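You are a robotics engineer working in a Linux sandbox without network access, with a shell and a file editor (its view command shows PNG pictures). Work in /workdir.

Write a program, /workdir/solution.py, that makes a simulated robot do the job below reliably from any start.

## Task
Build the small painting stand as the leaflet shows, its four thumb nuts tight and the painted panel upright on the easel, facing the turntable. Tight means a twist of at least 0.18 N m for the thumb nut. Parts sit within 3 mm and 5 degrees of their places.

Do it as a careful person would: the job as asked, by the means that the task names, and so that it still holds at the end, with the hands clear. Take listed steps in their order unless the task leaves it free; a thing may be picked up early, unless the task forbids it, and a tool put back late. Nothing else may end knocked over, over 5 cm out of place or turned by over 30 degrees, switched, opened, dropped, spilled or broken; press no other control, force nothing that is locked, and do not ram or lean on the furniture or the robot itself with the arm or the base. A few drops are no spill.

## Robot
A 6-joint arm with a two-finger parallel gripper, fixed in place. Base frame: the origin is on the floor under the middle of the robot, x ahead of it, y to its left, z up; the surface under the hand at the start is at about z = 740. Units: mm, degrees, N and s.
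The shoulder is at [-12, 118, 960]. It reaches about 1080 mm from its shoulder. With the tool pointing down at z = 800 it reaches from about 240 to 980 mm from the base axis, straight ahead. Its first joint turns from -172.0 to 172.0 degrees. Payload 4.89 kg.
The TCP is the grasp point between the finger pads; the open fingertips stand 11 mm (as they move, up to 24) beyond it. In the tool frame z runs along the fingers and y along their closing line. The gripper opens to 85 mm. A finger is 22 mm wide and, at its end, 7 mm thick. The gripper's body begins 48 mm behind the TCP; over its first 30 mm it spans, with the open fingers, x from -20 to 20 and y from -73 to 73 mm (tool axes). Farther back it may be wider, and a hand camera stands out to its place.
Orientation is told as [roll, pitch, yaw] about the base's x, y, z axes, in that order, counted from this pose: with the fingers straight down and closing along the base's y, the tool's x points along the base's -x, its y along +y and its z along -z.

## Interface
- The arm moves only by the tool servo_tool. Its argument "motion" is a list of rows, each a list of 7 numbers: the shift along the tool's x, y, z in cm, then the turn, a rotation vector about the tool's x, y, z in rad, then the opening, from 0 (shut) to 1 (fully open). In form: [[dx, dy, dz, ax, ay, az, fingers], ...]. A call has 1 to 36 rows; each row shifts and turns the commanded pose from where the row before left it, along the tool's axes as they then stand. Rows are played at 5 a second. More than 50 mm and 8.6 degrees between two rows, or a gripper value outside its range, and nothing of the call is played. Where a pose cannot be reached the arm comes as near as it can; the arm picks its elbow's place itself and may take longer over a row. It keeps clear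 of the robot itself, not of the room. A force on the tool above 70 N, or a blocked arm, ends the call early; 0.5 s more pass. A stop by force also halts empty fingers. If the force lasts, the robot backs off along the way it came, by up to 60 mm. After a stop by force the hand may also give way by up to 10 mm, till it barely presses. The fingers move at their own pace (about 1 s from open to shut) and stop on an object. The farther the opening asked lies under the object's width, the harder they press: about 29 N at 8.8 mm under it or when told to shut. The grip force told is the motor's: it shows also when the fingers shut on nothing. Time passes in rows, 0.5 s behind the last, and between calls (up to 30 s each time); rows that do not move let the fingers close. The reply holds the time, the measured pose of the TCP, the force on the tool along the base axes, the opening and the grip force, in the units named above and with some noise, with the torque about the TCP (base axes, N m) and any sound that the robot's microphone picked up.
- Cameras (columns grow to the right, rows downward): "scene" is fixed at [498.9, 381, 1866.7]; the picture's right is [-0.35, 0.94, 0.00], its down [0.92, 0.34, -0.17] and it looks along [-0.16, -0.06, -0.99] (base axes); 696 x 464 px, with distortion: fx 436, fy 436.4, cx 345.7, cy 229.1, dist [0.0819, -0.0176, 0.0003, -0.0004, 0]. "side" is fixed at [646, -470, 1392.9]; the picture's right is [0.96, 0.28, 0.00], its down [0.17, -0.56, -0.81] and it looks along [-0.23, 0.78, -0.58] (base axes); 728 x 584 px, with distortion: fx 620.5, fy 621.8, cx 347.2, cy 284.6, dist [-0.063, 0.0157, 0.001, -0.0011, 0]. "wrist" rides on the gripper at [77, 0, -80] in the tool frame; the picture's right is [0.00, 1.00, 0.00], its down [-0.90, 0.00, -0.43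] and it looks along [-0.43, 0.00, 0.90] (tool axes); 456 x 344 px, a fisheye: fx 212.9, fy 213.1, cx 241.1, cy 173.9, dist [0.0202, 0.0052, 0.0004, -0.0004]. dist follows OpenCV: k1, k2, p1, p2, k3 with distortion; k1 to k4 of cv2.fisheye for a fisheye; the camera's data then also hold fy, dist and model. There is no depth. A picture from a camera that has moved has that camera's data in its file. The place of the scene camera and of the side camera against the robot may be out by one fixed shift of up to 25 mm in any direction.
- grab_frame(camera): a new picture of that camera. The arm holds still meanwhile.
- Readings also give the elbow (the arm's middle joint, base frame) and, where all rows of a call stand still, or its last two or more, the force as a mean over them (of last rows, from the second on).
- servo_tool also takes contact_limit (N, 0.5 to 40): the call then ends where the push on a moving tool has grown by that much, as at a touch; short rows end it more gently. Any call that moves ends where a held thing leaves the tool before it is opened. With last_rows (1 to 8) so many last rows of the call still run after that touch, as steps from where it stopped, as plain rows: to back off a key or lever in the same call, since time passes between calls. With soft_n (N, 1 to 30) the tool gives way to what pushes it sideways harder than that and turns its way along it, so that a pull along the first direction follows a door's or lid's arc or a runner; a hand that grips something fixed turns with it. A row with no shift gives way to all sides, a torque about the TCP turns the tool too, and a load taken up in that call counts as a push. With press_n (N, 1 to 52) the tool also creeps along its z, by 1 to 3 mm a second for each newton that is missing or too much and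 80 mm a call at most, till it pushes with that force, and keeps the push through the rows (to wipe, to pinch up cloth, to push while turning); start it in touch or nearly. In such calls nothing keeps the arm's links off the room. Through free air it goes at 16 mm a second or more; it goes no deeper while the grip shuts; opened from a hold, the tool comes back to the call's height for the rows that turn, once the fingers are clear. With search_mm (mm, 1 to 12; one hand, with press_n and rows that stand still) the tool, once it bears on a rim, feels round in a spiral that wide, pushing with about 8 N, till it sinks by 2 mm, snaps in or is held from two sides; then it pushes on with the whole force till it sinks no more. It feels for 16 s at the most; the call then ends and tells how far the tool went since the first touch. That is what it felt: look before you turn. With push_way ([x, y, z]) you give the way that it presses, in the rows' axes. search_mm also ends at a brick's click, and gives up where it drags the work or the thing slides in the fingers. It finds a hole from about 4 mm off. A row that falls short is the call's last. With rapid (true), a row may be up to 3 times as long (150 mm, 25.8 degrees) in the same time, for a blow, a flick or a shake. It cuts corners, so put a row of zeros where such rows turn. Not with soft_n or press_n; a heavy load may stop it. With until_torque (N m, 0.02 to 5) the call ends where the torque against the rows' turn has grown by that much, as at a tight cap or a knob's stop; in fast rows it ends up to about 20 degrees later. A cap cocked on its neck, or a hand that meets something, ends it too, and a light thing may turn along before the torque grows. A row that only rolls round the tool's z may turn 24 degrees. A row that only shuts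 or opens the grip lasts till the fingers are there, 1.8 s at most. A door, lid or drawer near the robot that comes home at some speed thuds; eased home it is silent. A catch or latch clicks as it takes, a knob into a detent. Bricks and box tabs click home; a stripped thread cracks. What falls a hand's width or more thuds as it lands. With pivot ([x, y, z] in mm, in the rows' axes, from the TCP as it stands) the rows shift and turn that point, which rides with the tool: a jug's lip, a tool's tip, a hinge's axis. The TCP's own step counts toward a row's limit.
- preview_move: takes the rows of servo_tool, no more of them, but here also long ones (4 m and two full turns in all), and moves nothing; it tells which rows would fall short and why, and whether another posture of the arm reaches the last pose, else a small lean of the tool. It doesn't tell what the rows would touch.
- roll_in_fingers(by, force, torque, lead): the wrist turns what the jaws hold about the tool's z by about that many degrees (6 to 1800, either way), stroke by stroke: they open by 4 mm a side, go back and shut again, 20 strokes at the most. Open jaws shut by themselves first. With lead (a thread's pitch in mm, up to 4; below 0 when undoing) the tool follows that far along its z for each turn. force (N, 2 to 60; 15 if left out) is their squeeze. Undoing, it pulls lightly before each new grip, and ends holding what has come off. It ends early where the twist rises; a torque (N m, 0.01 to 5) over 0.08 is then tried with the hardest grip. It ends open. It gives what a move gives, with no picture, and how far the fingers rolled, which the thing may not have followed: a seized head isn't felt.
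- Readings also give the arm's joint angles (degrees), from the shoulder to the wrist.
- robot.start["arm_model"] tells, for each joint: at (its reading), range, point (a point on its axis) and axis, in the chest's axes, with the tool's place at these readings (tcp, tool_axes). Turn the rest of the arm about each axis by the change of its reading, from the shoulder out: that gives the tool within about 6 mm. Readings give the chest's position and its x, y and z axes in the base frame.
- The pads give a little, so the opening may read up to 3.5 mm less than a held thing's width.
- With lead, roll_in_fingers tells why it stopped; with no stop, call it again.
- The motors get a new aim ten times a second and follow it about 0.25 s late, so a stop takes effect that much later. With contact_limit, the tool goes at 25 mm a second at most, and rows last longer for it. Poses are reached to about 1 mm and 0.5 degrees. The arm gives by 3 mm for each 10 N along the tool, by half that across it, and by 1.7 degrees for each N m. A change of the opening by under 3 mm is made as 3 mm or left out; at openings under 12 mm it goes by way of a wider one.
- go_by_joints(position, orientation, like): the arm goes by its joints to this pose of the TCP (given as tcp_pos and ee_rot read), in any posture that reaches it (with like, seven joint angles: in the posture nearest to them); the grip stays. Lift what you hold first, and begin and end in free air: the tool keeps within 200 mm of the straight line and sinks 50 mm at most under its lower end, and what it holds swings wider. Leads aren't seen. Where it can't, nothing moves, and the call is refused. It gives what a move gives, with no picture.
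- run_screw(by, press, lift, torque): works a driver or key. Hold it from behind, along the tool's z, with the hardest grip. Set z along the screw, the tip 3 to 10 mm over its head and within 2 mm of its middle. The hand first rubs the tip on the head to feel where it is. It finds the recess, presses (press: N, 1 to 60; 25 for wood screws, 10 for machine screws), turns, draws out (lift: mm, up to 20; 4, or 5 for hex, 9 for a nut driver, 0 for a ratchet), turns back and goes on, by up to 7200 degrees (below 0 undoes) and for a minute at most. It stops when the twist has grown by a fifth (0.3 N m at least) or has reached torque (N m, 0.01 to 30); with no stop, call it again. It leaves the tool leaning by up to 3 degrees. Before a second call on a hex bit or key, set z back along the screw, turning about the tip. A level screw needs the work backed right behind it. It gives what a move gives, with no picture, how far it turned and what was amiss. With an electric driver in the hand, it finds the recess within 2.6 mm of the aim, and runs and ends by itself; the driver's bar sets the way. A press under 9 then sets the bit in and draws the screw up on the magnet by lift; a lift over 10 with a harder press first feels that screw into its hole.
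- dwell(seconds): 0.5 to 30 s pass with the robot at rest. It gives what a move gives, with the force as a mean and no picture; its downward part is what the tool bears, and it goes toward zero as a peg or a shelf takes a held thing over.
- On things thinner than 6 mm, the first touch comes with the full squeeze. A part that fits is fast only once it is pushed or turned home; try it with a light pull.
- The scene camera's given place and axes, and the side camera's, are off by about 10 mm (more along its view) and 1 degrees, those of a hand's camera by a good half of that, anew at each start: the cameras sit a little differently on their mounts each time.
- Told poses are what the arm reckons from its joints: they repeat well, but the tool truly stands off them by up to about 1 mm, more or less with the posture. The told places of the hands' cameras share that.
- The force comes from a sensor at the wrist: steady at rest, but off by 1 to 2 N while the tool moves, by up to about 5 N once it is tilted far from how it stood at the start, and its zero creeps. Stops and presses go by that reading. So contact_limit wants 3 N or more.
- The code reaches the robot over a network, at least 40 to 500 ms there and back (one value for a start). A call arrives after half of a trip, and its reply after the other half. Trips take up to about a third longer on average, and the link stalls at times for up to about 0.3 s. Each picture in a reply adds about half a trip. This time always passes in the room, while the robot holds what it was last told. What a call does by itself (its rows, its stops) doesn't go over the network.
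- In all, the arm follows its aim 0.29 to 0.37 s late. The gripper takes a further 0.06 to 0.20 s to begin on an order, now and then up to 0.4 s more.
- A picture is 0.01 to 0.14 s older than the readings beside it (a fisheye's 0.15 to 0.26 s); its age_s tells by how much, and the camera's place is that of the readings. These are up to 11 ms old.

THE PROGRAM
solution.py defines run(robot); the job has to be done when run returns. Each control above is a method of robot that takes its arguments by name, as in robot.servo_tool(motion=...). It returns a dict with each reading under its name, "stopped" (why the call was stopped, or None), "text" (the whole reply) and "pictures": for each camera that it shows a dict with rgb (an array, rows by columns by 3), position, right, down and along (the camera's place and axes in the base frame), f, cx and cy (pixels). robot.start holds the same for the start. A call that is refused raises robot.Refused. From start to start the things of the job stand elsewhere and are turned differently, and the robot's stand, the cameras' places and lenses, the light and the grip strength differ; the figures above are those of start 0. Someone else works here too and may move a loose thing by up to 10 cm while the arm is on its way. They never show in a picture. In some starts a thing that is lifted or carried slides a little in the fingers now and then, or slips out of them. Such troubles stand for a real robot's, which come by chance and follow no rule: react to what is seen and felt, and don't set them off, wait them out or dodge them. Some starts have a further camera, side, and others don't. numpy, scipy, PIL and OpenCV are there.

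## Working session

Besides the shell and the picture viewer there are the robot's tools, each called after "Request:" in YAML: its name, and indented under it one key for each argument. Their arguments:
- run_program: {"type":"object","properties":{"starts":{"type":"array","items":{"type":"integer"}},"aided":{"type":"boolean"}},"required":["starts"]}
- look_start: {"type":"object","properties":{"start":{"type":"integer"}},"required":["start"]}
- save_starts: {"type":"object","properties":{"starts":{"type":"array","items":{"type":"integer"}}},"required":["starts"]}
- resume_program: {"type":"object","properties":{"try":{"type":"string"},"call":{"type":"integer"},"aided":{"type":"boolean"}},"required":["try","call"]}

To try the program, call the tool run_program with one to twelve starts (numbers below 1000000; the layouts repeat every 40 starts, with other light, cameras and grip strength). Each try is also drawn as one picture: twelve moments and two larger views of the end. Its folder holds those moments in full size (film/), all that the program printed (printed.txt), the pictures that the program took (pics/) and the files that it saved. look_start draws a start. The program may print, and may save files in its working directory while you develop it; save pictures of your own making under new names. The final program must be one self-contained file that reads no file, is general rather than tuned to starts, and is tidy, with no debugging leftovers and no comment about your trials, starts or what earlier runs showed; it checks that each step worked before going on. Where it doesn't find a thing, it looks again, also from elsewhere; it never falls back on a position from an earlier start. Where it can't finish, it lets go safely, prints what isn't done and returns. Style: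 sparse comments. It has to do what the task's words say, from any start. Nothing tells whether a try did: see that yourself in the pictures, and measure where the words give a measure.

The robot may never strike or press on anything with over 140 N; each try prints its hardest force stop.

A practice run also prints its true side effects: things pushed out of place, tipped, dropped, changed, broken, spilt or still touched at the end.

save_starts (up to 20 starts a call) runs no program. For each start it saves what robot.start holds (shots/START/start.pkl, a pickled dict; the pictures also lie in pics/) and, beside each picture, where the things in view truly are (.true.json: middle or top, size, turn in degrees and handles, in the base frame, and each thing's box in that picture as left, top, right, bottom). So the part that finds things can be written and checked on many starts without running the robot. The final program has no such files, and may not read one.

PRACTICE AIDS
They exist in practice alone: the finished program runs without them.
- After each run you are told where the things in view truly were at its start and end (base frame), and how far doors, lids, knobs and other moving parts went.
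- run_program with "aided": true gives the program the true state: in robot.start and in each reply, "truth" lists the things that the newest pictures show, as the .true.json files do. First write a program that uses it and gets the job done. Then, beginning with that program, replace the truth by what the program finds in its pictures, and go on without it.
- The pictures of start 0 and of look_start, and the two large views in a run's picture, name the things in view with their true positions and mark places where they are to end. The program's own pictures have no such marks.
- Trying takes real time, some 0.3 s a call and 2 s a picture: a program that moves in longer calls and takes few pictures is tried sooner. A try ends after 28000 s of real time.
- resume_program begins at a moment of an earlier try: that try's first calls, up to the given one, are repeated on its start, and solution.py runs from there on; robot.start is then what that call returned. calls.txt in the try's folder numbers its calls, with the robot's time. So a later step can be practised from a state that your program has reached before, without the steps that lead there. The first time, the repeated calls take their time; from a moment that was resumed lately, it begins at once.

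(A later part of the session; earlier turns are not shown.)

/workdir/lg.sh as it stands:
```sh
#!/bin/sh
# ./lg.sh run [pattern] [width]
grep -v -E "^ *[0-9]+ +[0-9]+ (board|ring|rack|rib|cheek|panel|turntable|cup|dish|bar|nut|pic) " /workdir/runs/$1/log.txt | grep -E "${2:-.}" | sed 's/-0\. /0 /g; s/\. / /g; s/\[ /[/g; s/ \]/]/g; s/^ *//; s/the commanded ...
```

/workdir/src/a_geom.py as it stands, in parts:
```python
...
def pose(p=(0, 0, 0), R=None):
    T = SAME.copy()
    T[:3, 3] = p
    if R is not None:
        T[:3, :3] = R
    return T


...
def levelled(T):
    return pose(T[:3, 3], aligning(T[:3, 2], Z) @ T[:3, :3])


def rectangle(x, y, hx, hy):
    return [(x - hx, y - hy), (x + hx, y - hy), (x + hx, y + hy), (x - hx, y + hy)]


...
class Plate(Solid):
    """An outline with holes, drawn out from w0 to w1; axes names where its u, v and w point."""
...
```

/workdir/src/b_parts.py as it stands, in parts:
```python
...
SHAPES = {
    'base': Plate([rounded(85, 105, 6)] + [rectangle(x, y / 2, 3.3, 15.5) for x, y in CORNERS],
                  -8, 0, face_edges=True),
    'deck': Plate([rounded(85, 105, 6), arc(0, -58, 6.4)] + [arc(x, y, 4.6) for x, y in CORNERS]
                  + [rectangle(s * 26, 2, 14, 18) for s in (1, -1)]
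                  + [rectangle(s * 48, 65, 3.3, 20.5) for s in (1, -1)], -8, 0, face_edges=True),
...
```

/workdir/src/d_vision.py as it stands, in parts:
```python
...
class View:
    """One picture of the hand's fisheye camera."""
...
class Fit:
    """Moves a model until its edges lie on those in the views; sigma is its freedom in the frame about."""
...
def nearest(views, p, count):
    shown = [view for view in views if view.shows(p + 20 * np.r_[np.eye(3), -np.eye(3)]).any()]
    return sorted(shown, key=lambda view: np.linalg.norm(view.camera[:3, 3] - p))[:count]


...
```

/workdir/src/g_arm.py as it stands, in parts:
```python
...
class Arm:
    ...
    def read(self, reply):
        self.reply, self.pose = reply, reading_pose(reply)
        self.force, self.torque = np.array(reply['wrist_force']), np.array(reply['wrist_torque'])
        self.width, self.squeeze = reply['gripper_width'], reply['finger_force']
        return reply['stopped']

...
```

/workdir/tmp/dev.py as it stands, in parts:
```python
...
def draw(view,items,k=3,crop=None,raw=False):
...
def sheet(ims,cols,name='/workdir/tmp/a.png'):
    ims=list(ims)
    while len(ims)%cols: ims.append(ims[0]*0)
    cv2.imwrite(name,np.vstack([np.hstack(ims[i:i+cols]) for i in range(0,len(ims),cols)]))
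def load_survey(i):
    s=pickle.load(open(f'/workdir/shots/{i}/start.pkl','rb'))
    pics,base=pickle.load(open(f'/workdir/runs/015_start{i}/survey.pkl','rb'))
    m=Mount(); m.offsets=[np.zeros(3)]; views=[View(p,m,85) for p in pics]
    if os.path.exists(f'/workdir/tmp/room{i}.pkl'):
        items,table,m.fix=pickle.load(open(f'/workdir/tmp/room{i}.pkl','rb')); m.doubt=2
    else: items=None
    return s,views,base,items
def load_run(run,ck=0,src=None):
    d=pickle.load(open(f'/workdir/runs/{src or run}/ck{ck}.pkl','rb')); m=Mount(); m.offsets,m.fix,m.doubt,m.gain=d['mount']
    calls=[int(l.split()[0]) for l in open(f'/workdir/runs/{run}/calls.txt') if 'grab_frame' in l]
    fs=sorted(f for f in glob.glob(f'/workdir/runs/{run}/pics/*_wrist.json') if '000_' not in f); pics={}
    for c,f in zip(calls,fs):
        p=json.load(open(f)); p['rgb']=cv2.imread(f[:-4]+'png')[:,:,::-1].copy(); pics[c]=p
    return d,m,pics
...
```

View /workdir/tmp/a.png

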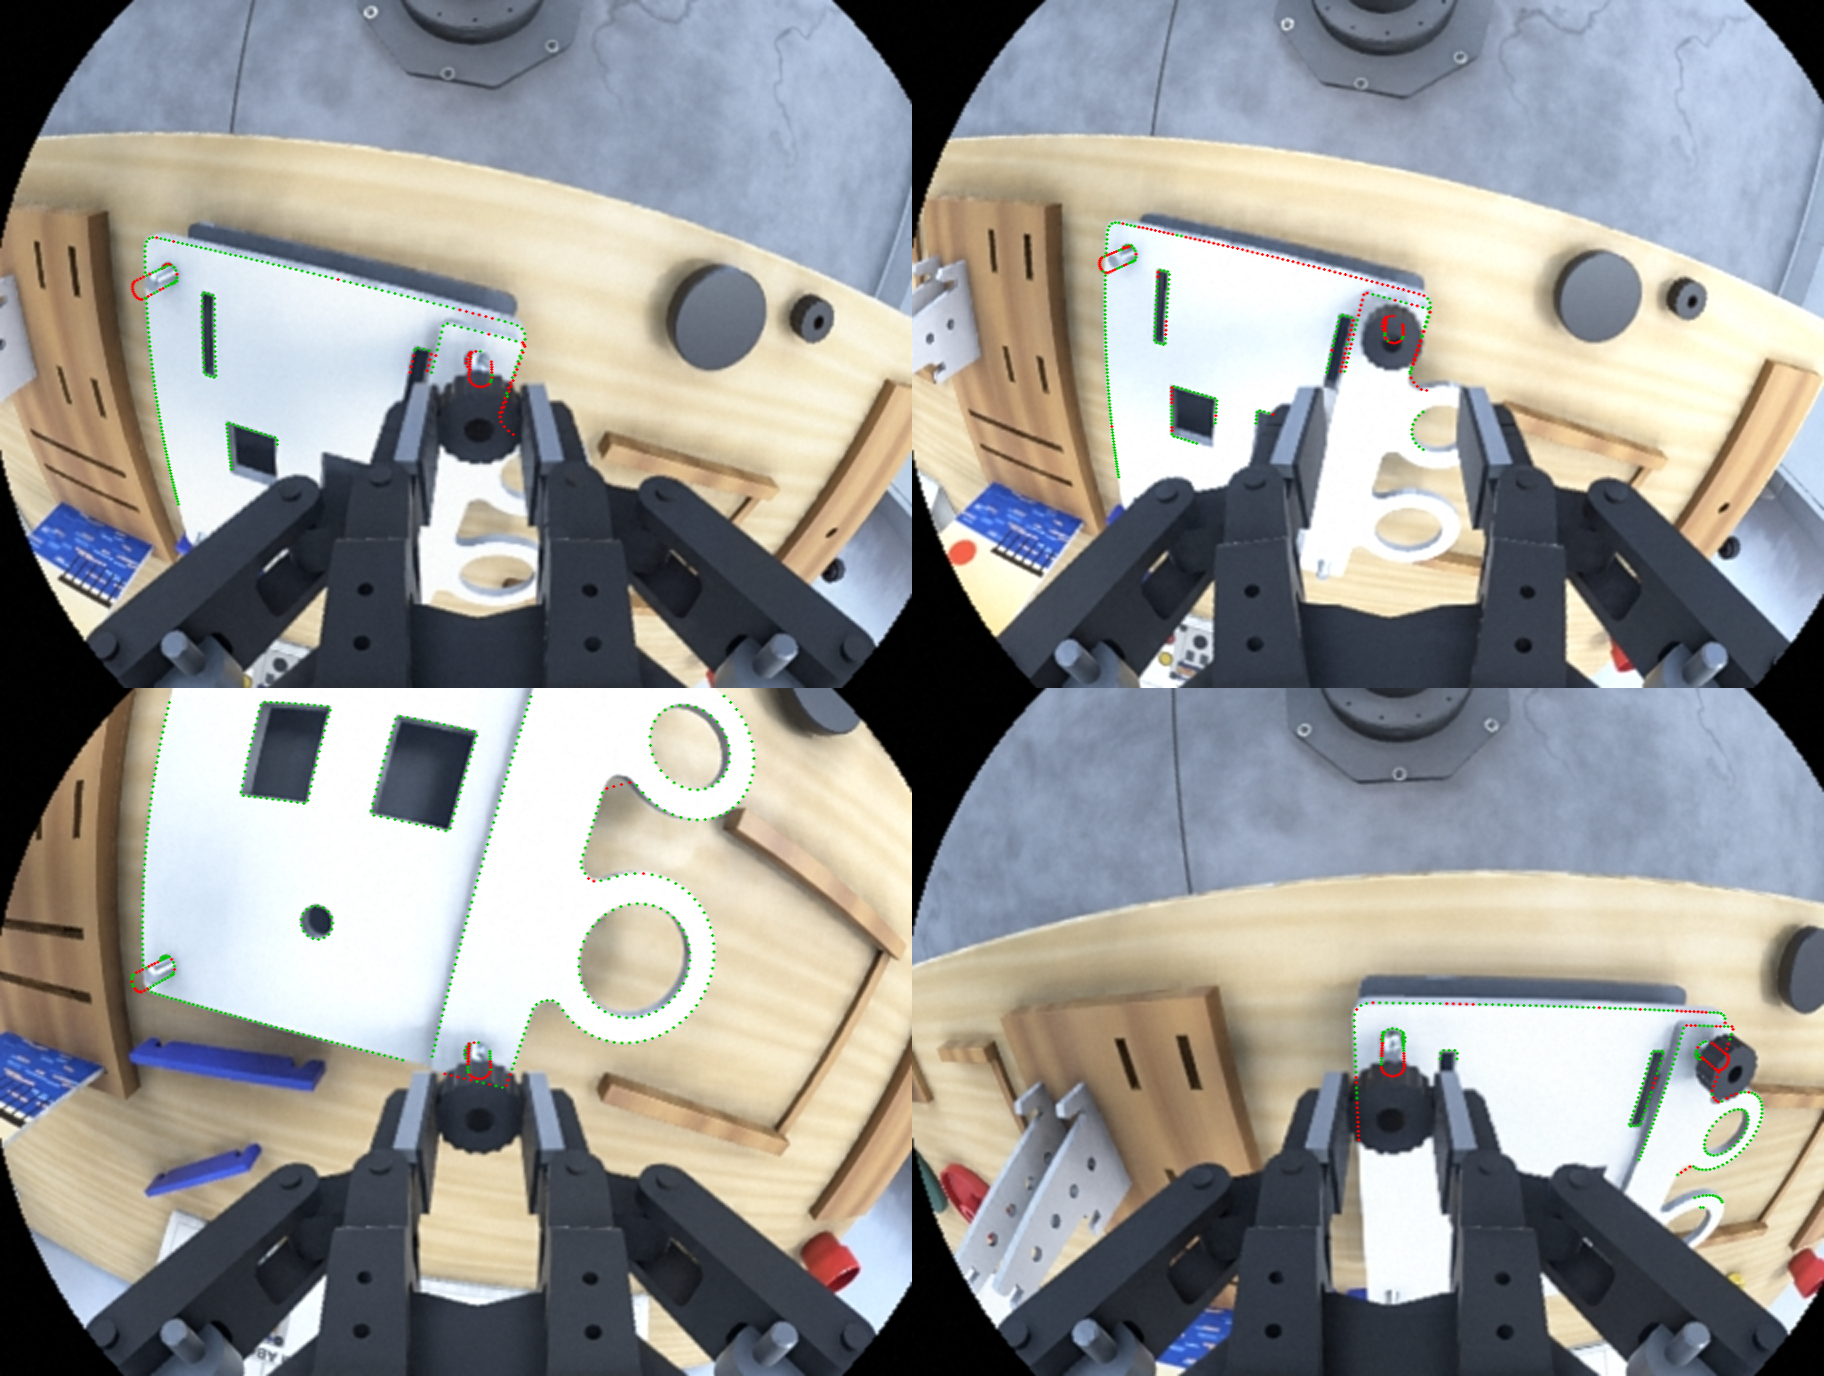

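```bash
cd /workdir && for s in 1 15 21; do grep -E "^ *[0-9]+ +[0-9]+ (board|ring|rack|rib|cheek|panel|turntable|cup|dish|bar|nut) " runs/021_start$s/log.txt | sed 's/-0\. /0 /g; s/\. / /g; s/d\[[^]]*\]//' | cut -c11-; echo; done; ./lg.sh 021_start21 | sed -n '/STEP 3/,/STEP 4/p'; sed -n 110,133p runs/021_start21/calls.txt
```

```text
board <[ 90 742.5 752.1 0 0 -42.8]  e0.31 c0.43 s1.03 n660>
ring <[605.7 140.1 759.8 0 0 -47.4]  e0.91 c0.75 s1.61 n1291>
rack <[540.8 276 757.8 0 0 -45 ]  e0.79 c0.23 s1.03 n1421>
rib <[447 266.6 756.9 0.1 -0.1 -45.1]  e0.77 c0.82 s0.80 n261>
rib <[475.4 238.5 756.8 -0.1 0 -45.1]  e0.85 c0.76 s0.81 n342>
cheek <[507.9 214.1 756.7 -0.1 -0.1 -45 ]  e0.75 c0.54 s0.64 n643>
cheek <[536.3 186.2 757.6 -0.1 0.1 -44.6]  e0.83 c0.63 s0.73 n728>
panel <[634.2 369.4 742.9 2.5 0.1 -45.3]  e0.74 c0.30 s0.52 n444>
turntable <[133.1 460.6 739.6 0.5 -0.7 0.1]  e0.99 c0.75 s0.87 n376>
cup <[223.4 906.5 738.5 -1 -0.3 0 ]  e0.87 c0.53 s0.70 n597>
dish <[322.5 793.9 763.4 175.4 1 -0.1]  e0.47 c0.66 s0.51 n428>
bar <[601.9 508.5 740.8 1.2 -0.1 168.6]  e0.94 c0.66 s0.80 n533>
bar <[505.4 463.3 740.3 0.6 0.2 -39.7]  e0.85 c0.73 s0.79 n460>
nut <[ 75.3 497.6 739 -0.4 -1.1 0 ]  e0.98 c0.65 s0.81 n435>
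nut <[149.3 776.3 751.1 -0.1 -0.4 0 ]  e1.00 c0.62 s0.81 n410>
nut <[135 837.9 749.9 -0.5 -0.3 0 ]  e0.95 c0.44 s0.68 n383>
nut <[327 293.1 738.5 -0.7 1 -0.3]  e0.60 c0.58 s0.59 n167>

board <[470 459.3 751.1 0 0 86.3]  e0.60 c0.33 s1.03 n850>
ring <[ 500 -314.2 759.7 0 0 -86 ]  e0.91 c0.86 s1.71 n1043>
rack <[ 457 -191.7 757.9 0 0 -89.9]  e0.74 c0.34 s1.10 n1312>
rib <[ 384.1 -131.9 758 -0.3 1.1 -90.1]  e0.76 c0.74 s0.75 n485>
rib <[ 384.3 -172 758.4 0 1.3 -90 ]  e0.83 c0.69 s0.76 n488>
cheek <[ 390 -212.5 758.9 -0.5 -0.2 -89.9]  e0.70 c0.50 s0.60 n719>
cheek <[ 390.1 -252 758.6 -0.6 0.1 -90.2]  e0.80 c0.63 s0.72 n718>
panel <[ 587.7 -192.4 747 2.2 -0.2 -90.3]  e0.83 c0.40 s0.61 n650>
turntable <[455.7 459.3 743.1 -1.8 -0.5 0 ]  e1.00 c0.82 s0.77 n364>
cup <[623.6 449 750.7 -0.2 -0.3 0 ]  e0.79 c0.57 s0.68 n510>
dish <[698.6 277.2 763.1 177.6 2.8 -0.4]  e0.59 c0.61 s0.52 n397>
bar <[ 656.5 -275 740.3 0.1 0.1 102.1]  e0.98 c0.73 s0.86 n549>
bar <[ 378.4 -70.8 740.1 0.5 -0.4 -149 ]  e0.95 c0.50 s0.72 n536>
nut <[354.6 170.3 741.5 0.2 0.3 0 ]  e0.99 c0.72 s0.85 n417>
nut <[641.6 358.4 739 -0.4 -0.6 0 ]  e0.97 c0.71 s0.84 n452>
nut <[292.1 478.2 752 89.5 0 -86.2]  e0.91 c0.63 s0.75 n487>
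nut <[331.8 416.5 752.6 90.2 0 27.4]  e0.83 c0.69 s0.74 n474>

board <[151.3 717.7 752.3 0 0 -49.5]  e0.59 c0.38 s1.11 n695>
ring <[758.6 217.8 759.8 0 0 -42.5]  e0.98 c0.88 s1.75 n1095>
rack <[606.6 272.9 757.9 0 0 -43.8]  e0.72 c0.28 s0.97 n1139>
rib <[511.1 259.9 757.6 -0.1 0 -43.9]  e0.63 c0.82 s0.73 n364>
rib <[541 234.3 757.6 0 1.5 -43.8]  e0.85 c0.78 s0.81 n452>
cheek <[574.9 210.3 757.7 0.1 -0.3 -43.9]  e0.75 c0.61 s0.68 n659>
cheek <[603.7 182.7 757.7 0.2 0 -43.6]  e0.79 c0.65 s0.72 n655>
panel <[693.3 365.2 742.3 0.7 0.5 -43.2]  e0.62 c0.06 s0.34 n569>
turntable <[141 707.5 744 -2.5 -2.2 0.1]  e1.00 c0.74 s0.74 n306>
cup <[273.9 871.6 739.1 -0.9 -0.5 0 ]  e0.81 c0.52 s0.66 n629>
dish <[361.6 838.9 739.2 0.5 2.4 0.4]  e0.55 c0.45 s0.50 n481>
bar <[663.8 332.3 751.4 1.7 0.3 -43.7]  e0.93 c0.87 s0.90 n331>
bar <[693 383.4 762.7 91.7 -0.3 135.7]  e0.60 c0.22 s0.39 n277>
nut <[ 92.3 623.4 750.5 0.1 -2 0 ]  e0.94 c0.72 s0.83 n307>
nut <[ 40.8 640.8 751.3 -1.3 -2.3 0.3]  e1.00 c0.61 s0.80 n408>
nut <[182.2 767.1 752.4 0.6 0.6 0.1]  e0.89 c0.59 s0.74 n368>
nut <[ 59.7 563 737.2 -1.1 -1.2 0 ]  e0.85 c0.49 s0.62 n392>

99   190 STEP 3 ring
105   206 inspect ring <[758.6 217.9 760.4 0 0 -42.6] d[0 0 0.1 0 0 0] e0.97 c0.81 s0.89 n708>
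108   215 pick <[758.5 218.4 760.4 0 0 -42.6] d[-0.1 0.5 0.1 0 0 0] e0.97 c0.84 s0.91 n316> 3.10 [-0.5 0 20.9 180 0 -90]
113   223 grip 0.00 27.80 [-0.1 -0.2 5] [0.1 -0.7 -2.6 0.1 0 0.1]
115   227 TROUBLE Trouble('the grip missed it')
122   238 inspect ring <[757.1 220.1 760.2 0 0 -39.3] d[0 0 0 0 0 0.] e0.98 c0.80 s0.89 n708>
125   244 pick <[757.5 220.6 760.2 0 0 -39.4] d[0.3 0.6 0 0 0 0] e0.97 c0.83 s0.90 n316> 3.11 [-0.5 0 20.9 180 0 -90]
130   251 grip 30.70 37.40 [-0.4 0.1 1.4] [0.1 0 -0.3 0 0.1 -0.2]
131   252 TROUBLE Slipped('it slipped out of the fingers')
139   265 inspect ring <[762.5 217.2 760.2 0 0 -40.4] d[0 0 0 0 0 0.1] e0.97 c0.80 s0.89 n707>
142   271 pick <[762.7 217.7 760.1 0 0 -40.4] d[0.2 0.5 -0.1 0 0 0] e0.97 c0.82 s0.89 n313> 2.56 [-0.5 0 18.4 180 0 -90]
147   278 grip 30.70 37.80 [-0.5 -0.1 0.3] [-0.4 0.2 0 0.1 -0.1 0.1]
151   287 hold <[530.2 574.9 826.7 0.4 -0.2 68.8] d[-0.4 0.6 -0.3 0 -0.1 -0.1] e0.79 c0.44 s0.62 n178>
151   287 stand deck <[506 509.2 785.5 0 0 69.2] d[-0.2 0.4 0 0 0 0] e0.93 c0.83 s0.88 n300>
152   289 entry False 23.63 [0.1 -0.3 23.6 -0.1 0.2 -0.1] [-0.8 -0.1 -0.5]
153   291 down True 18.93 [0.2 -0.1 18.9 0.2 0.2 -0.1] [-0.8 0 0] [0.1 -0.1 0]
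154   294 search : [-0.3, -0.8, -18.7] stopped in row 10:sank;  0.02 [-0.6 -0.3 0 -0.1 -0.3 0.1] [-0.5 -0.4 0]
157   297 stand deck <[506.2 509.2 785.5 0 0 69.3] d[0.2 0 0 0 0 0.1] e0.90 c0.82 s0.86 n393>
157   297 check <[530.8 574.5 791.4 0 -0.1 69.2] d[0 -0.6 0 0.3 0.2 0] e0.78 c0.48 s0.63 n297> [-0.7 -0.2 0 -0.1 -0.3 0.1]
158   298 CK 4 cpu 53.04
158   298 STEP 4 nut
110 218.8 s servo_tool
111 220.3 s servo_tool
112 222.0 s servo_tool
113 223.0 s servo_tool
114 225.1 s servo_tool
115 226.6 s servo_tool
116 227.8 s servo_tool
117 230.9 s servo_tool
118 232.5 s servo_tool
119 233.7 s servo_tool
120 233.8 s grab_frame
121 237.6 s servo_tool
122 237.7 s grab_frame
123 239.8 s servo_tool
124 243.6 s servo_tool
125 243.6 s grab_frame
126 245.7 s servo_tool
127 247.3 s servo_tool
128 248.8 s servo_tool
129 250.2 s servo_tool
130 251.3 s servo_tool
131 252.5 s servo_tool
132 253.7 s servo_tool
133 256.8 s servo_tool
```

```bash
cd /workdir && grep " pic " runs/021_start1/log.txt | head -14 | cut -c1-70; cat > tmp/t12.py <<'EOF'
exec(open('/workdir/tmp/dev.py').read())
d,m,pics=load_run('021_start1',0)
items=[(k,T) for k,T,s in d['things'] if k in('board','nut','cup','dish')]
sheet([draw(View(pics[c],m,85),items,2) for c in (16,18,128,130)],2)
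EOF
python3 tmp/t12.py
```

```text
  1     0 pic [356.9 350.6 994.8 180. -0.1 180. ]
  4     4 pic [ 456.3 448.6 1154.5 179.9 -7.9 -135.5]
  6    10 pic [ -91.7 633.6 1004.1 179.9 0.1 8.3]
  8    12 pic [ 51.8 638. 1004.2 179.9 -0.1 -4.8]
 10    14 pic [ 192.7 610.2 1004.4 180. 0.2 -17.5]
 12    16 pic [ 323.4 552.5 1004.2 -179.9 0.1 -30.3]
 14    18 pic [ 438.4 466.7 1004.2 -179.9 -0.1 -42.9]
 16    20 pic [ 531.8 358. 1004.1 179.9 -0.1 -56.1]
 18    23 pic [ 597.5 230.7 1004.7 180. 0.3 -68.8]
 20    25 pic [ 633.9 92.4 1004.2 -179.9 0. -81.6]
 22    27 pic [ 491.1 145.4 996.3 -179.7 29.5 -60.5]
 24    32 pic [ 353.8 420.1 925.6 -179.8 -20.5 -110.6]
 26    38 pic [ 116.5 403.7 986.5 -179.9 24.6 179.5]
 28    41 pic [348.9 397.8 929.9 179.9 -15.5 119.2]
```

View /workdir/tmp/a.png

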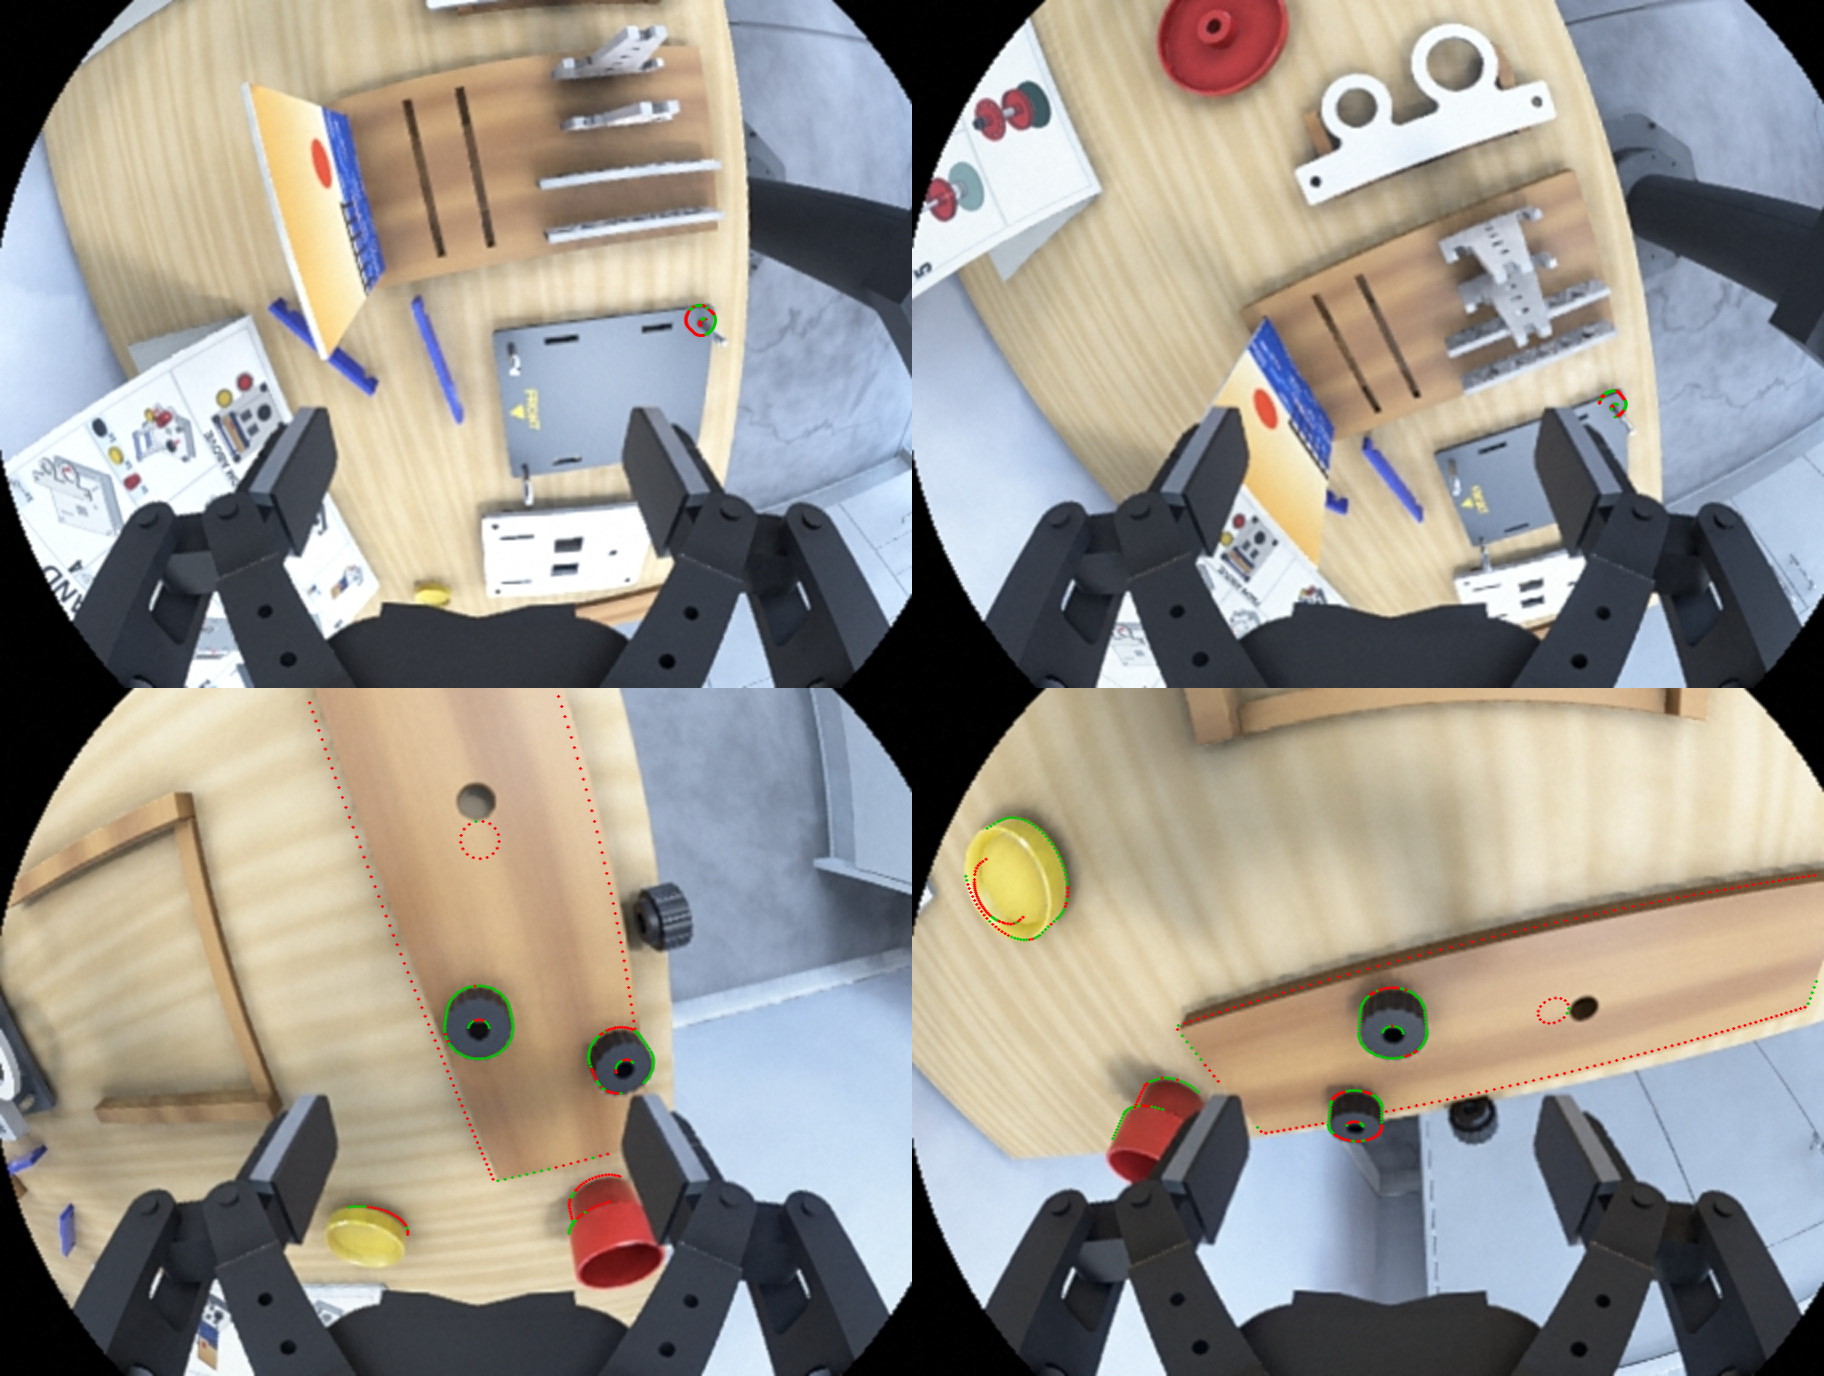

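```bash
cd /workdir && cat > tmp/t10.py <<'EOF'
exec(open('/workdir/tmp/dev.py').read())
for i in (1,3,6,8,15,21,22,35):
    s,views,base,items=load_survey(i)
    T=[T for k,T in items if k=='board'][0]; B=[T for k,T in items if k=='base'][0]
    T=levelled(pose(np.r_[T[:2,3],B[2,3]+1],T[:3,:3])); vs=nearest(views,T[:3,3],4); out=[]
    for hx in (40,42,44,46,48):
      for hy in (156,162,168):
        SHAPES['board']=Plate([rectangle(0, 0, hx, hy)], -12, 0, face_edges=True, step=4)
        f=Fit('board',T,vs,(8,8,.1,.05,.05,3),(5,3,2,1.5)); out.append((round(f.edge,2),round(f.colour,2),hx,hy))
    print(i,[tuple(map(float,o)) for o in sorted(out)[::-1][:4]])
EOF
python3 tmp/t10.py
```

```text
1 [(0.45, 0.47999998927116394, 44.0, 162.0), (0.43, 0.4099999964237213, 42.0, 162.0), (0.43, 0.38999998569488525, 46.0, 162.0), (0.41, 0.46000000834465027, 44.0, 168.0)]
3 [(0.68, 0.38999998569488525, 42.0, 162.0), (0.64, 0.3799999952316284, 42.0, 156.0), (0.62, 0.36000001430511475, 42.0, 168.0), (0.54, 0.4000000059604645, 40.0, 162.0)]
6 [(0.52, 0.4000000059604645, 44.0, 162.0), (0.48, 0.3799999952316284, 44.0, 156.0), (0.48, 0.33000001311302185, 46.0, 162.0), (0.46, 0.3199999928474426, 44.0, 168.0)]
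8 [(0.59, 0.5199999809265137, 42.0, 162.0), (0.56, 0.41999998688697815, 42.0, 156.0), (0.54, 0.44999998807907104, 42.0, 168.0), (0.47, 0.5600000023841858, 44.0, 162.0)]
15 [(0.61, 0.3400000035762787, 42.0, 168.0), (0.6, 0.3499999940395355, 42.0, 162.0), (0.59, 0.3499999940395355, 42.0, 156.0), (0.47, 0.3700000047683716, 40.0, 168.0)]
21 [(0.65, 0.4099999964237213, 42.0, 162.0), (0.61, 0.38999998569488525, 42.0, 168.0), (0.59, 0.36000001430511475, 42.0, 156.0), (0.49, 0.38999998569488525, 40.0, 162.0)]
22 [(0.45, 0.5, 46.0, 162.0), (0.43, 0.4699999988079071, 46.0, 168.0), (0.43, 0.46000000834465027, 46.0, 156.0), (0.37, 0.6000000238418579, 44.0, 162.0)]
35 [(0.56, 0.3799999952316284, 42.0, 162.0), (0.54, 0.3400000035762787, 42.0, 156.0), (0.51, 0.3199999928474426, 42.0, 168.0), (0.49, 0.36000001430511475, 40.0, 162.0)]
```

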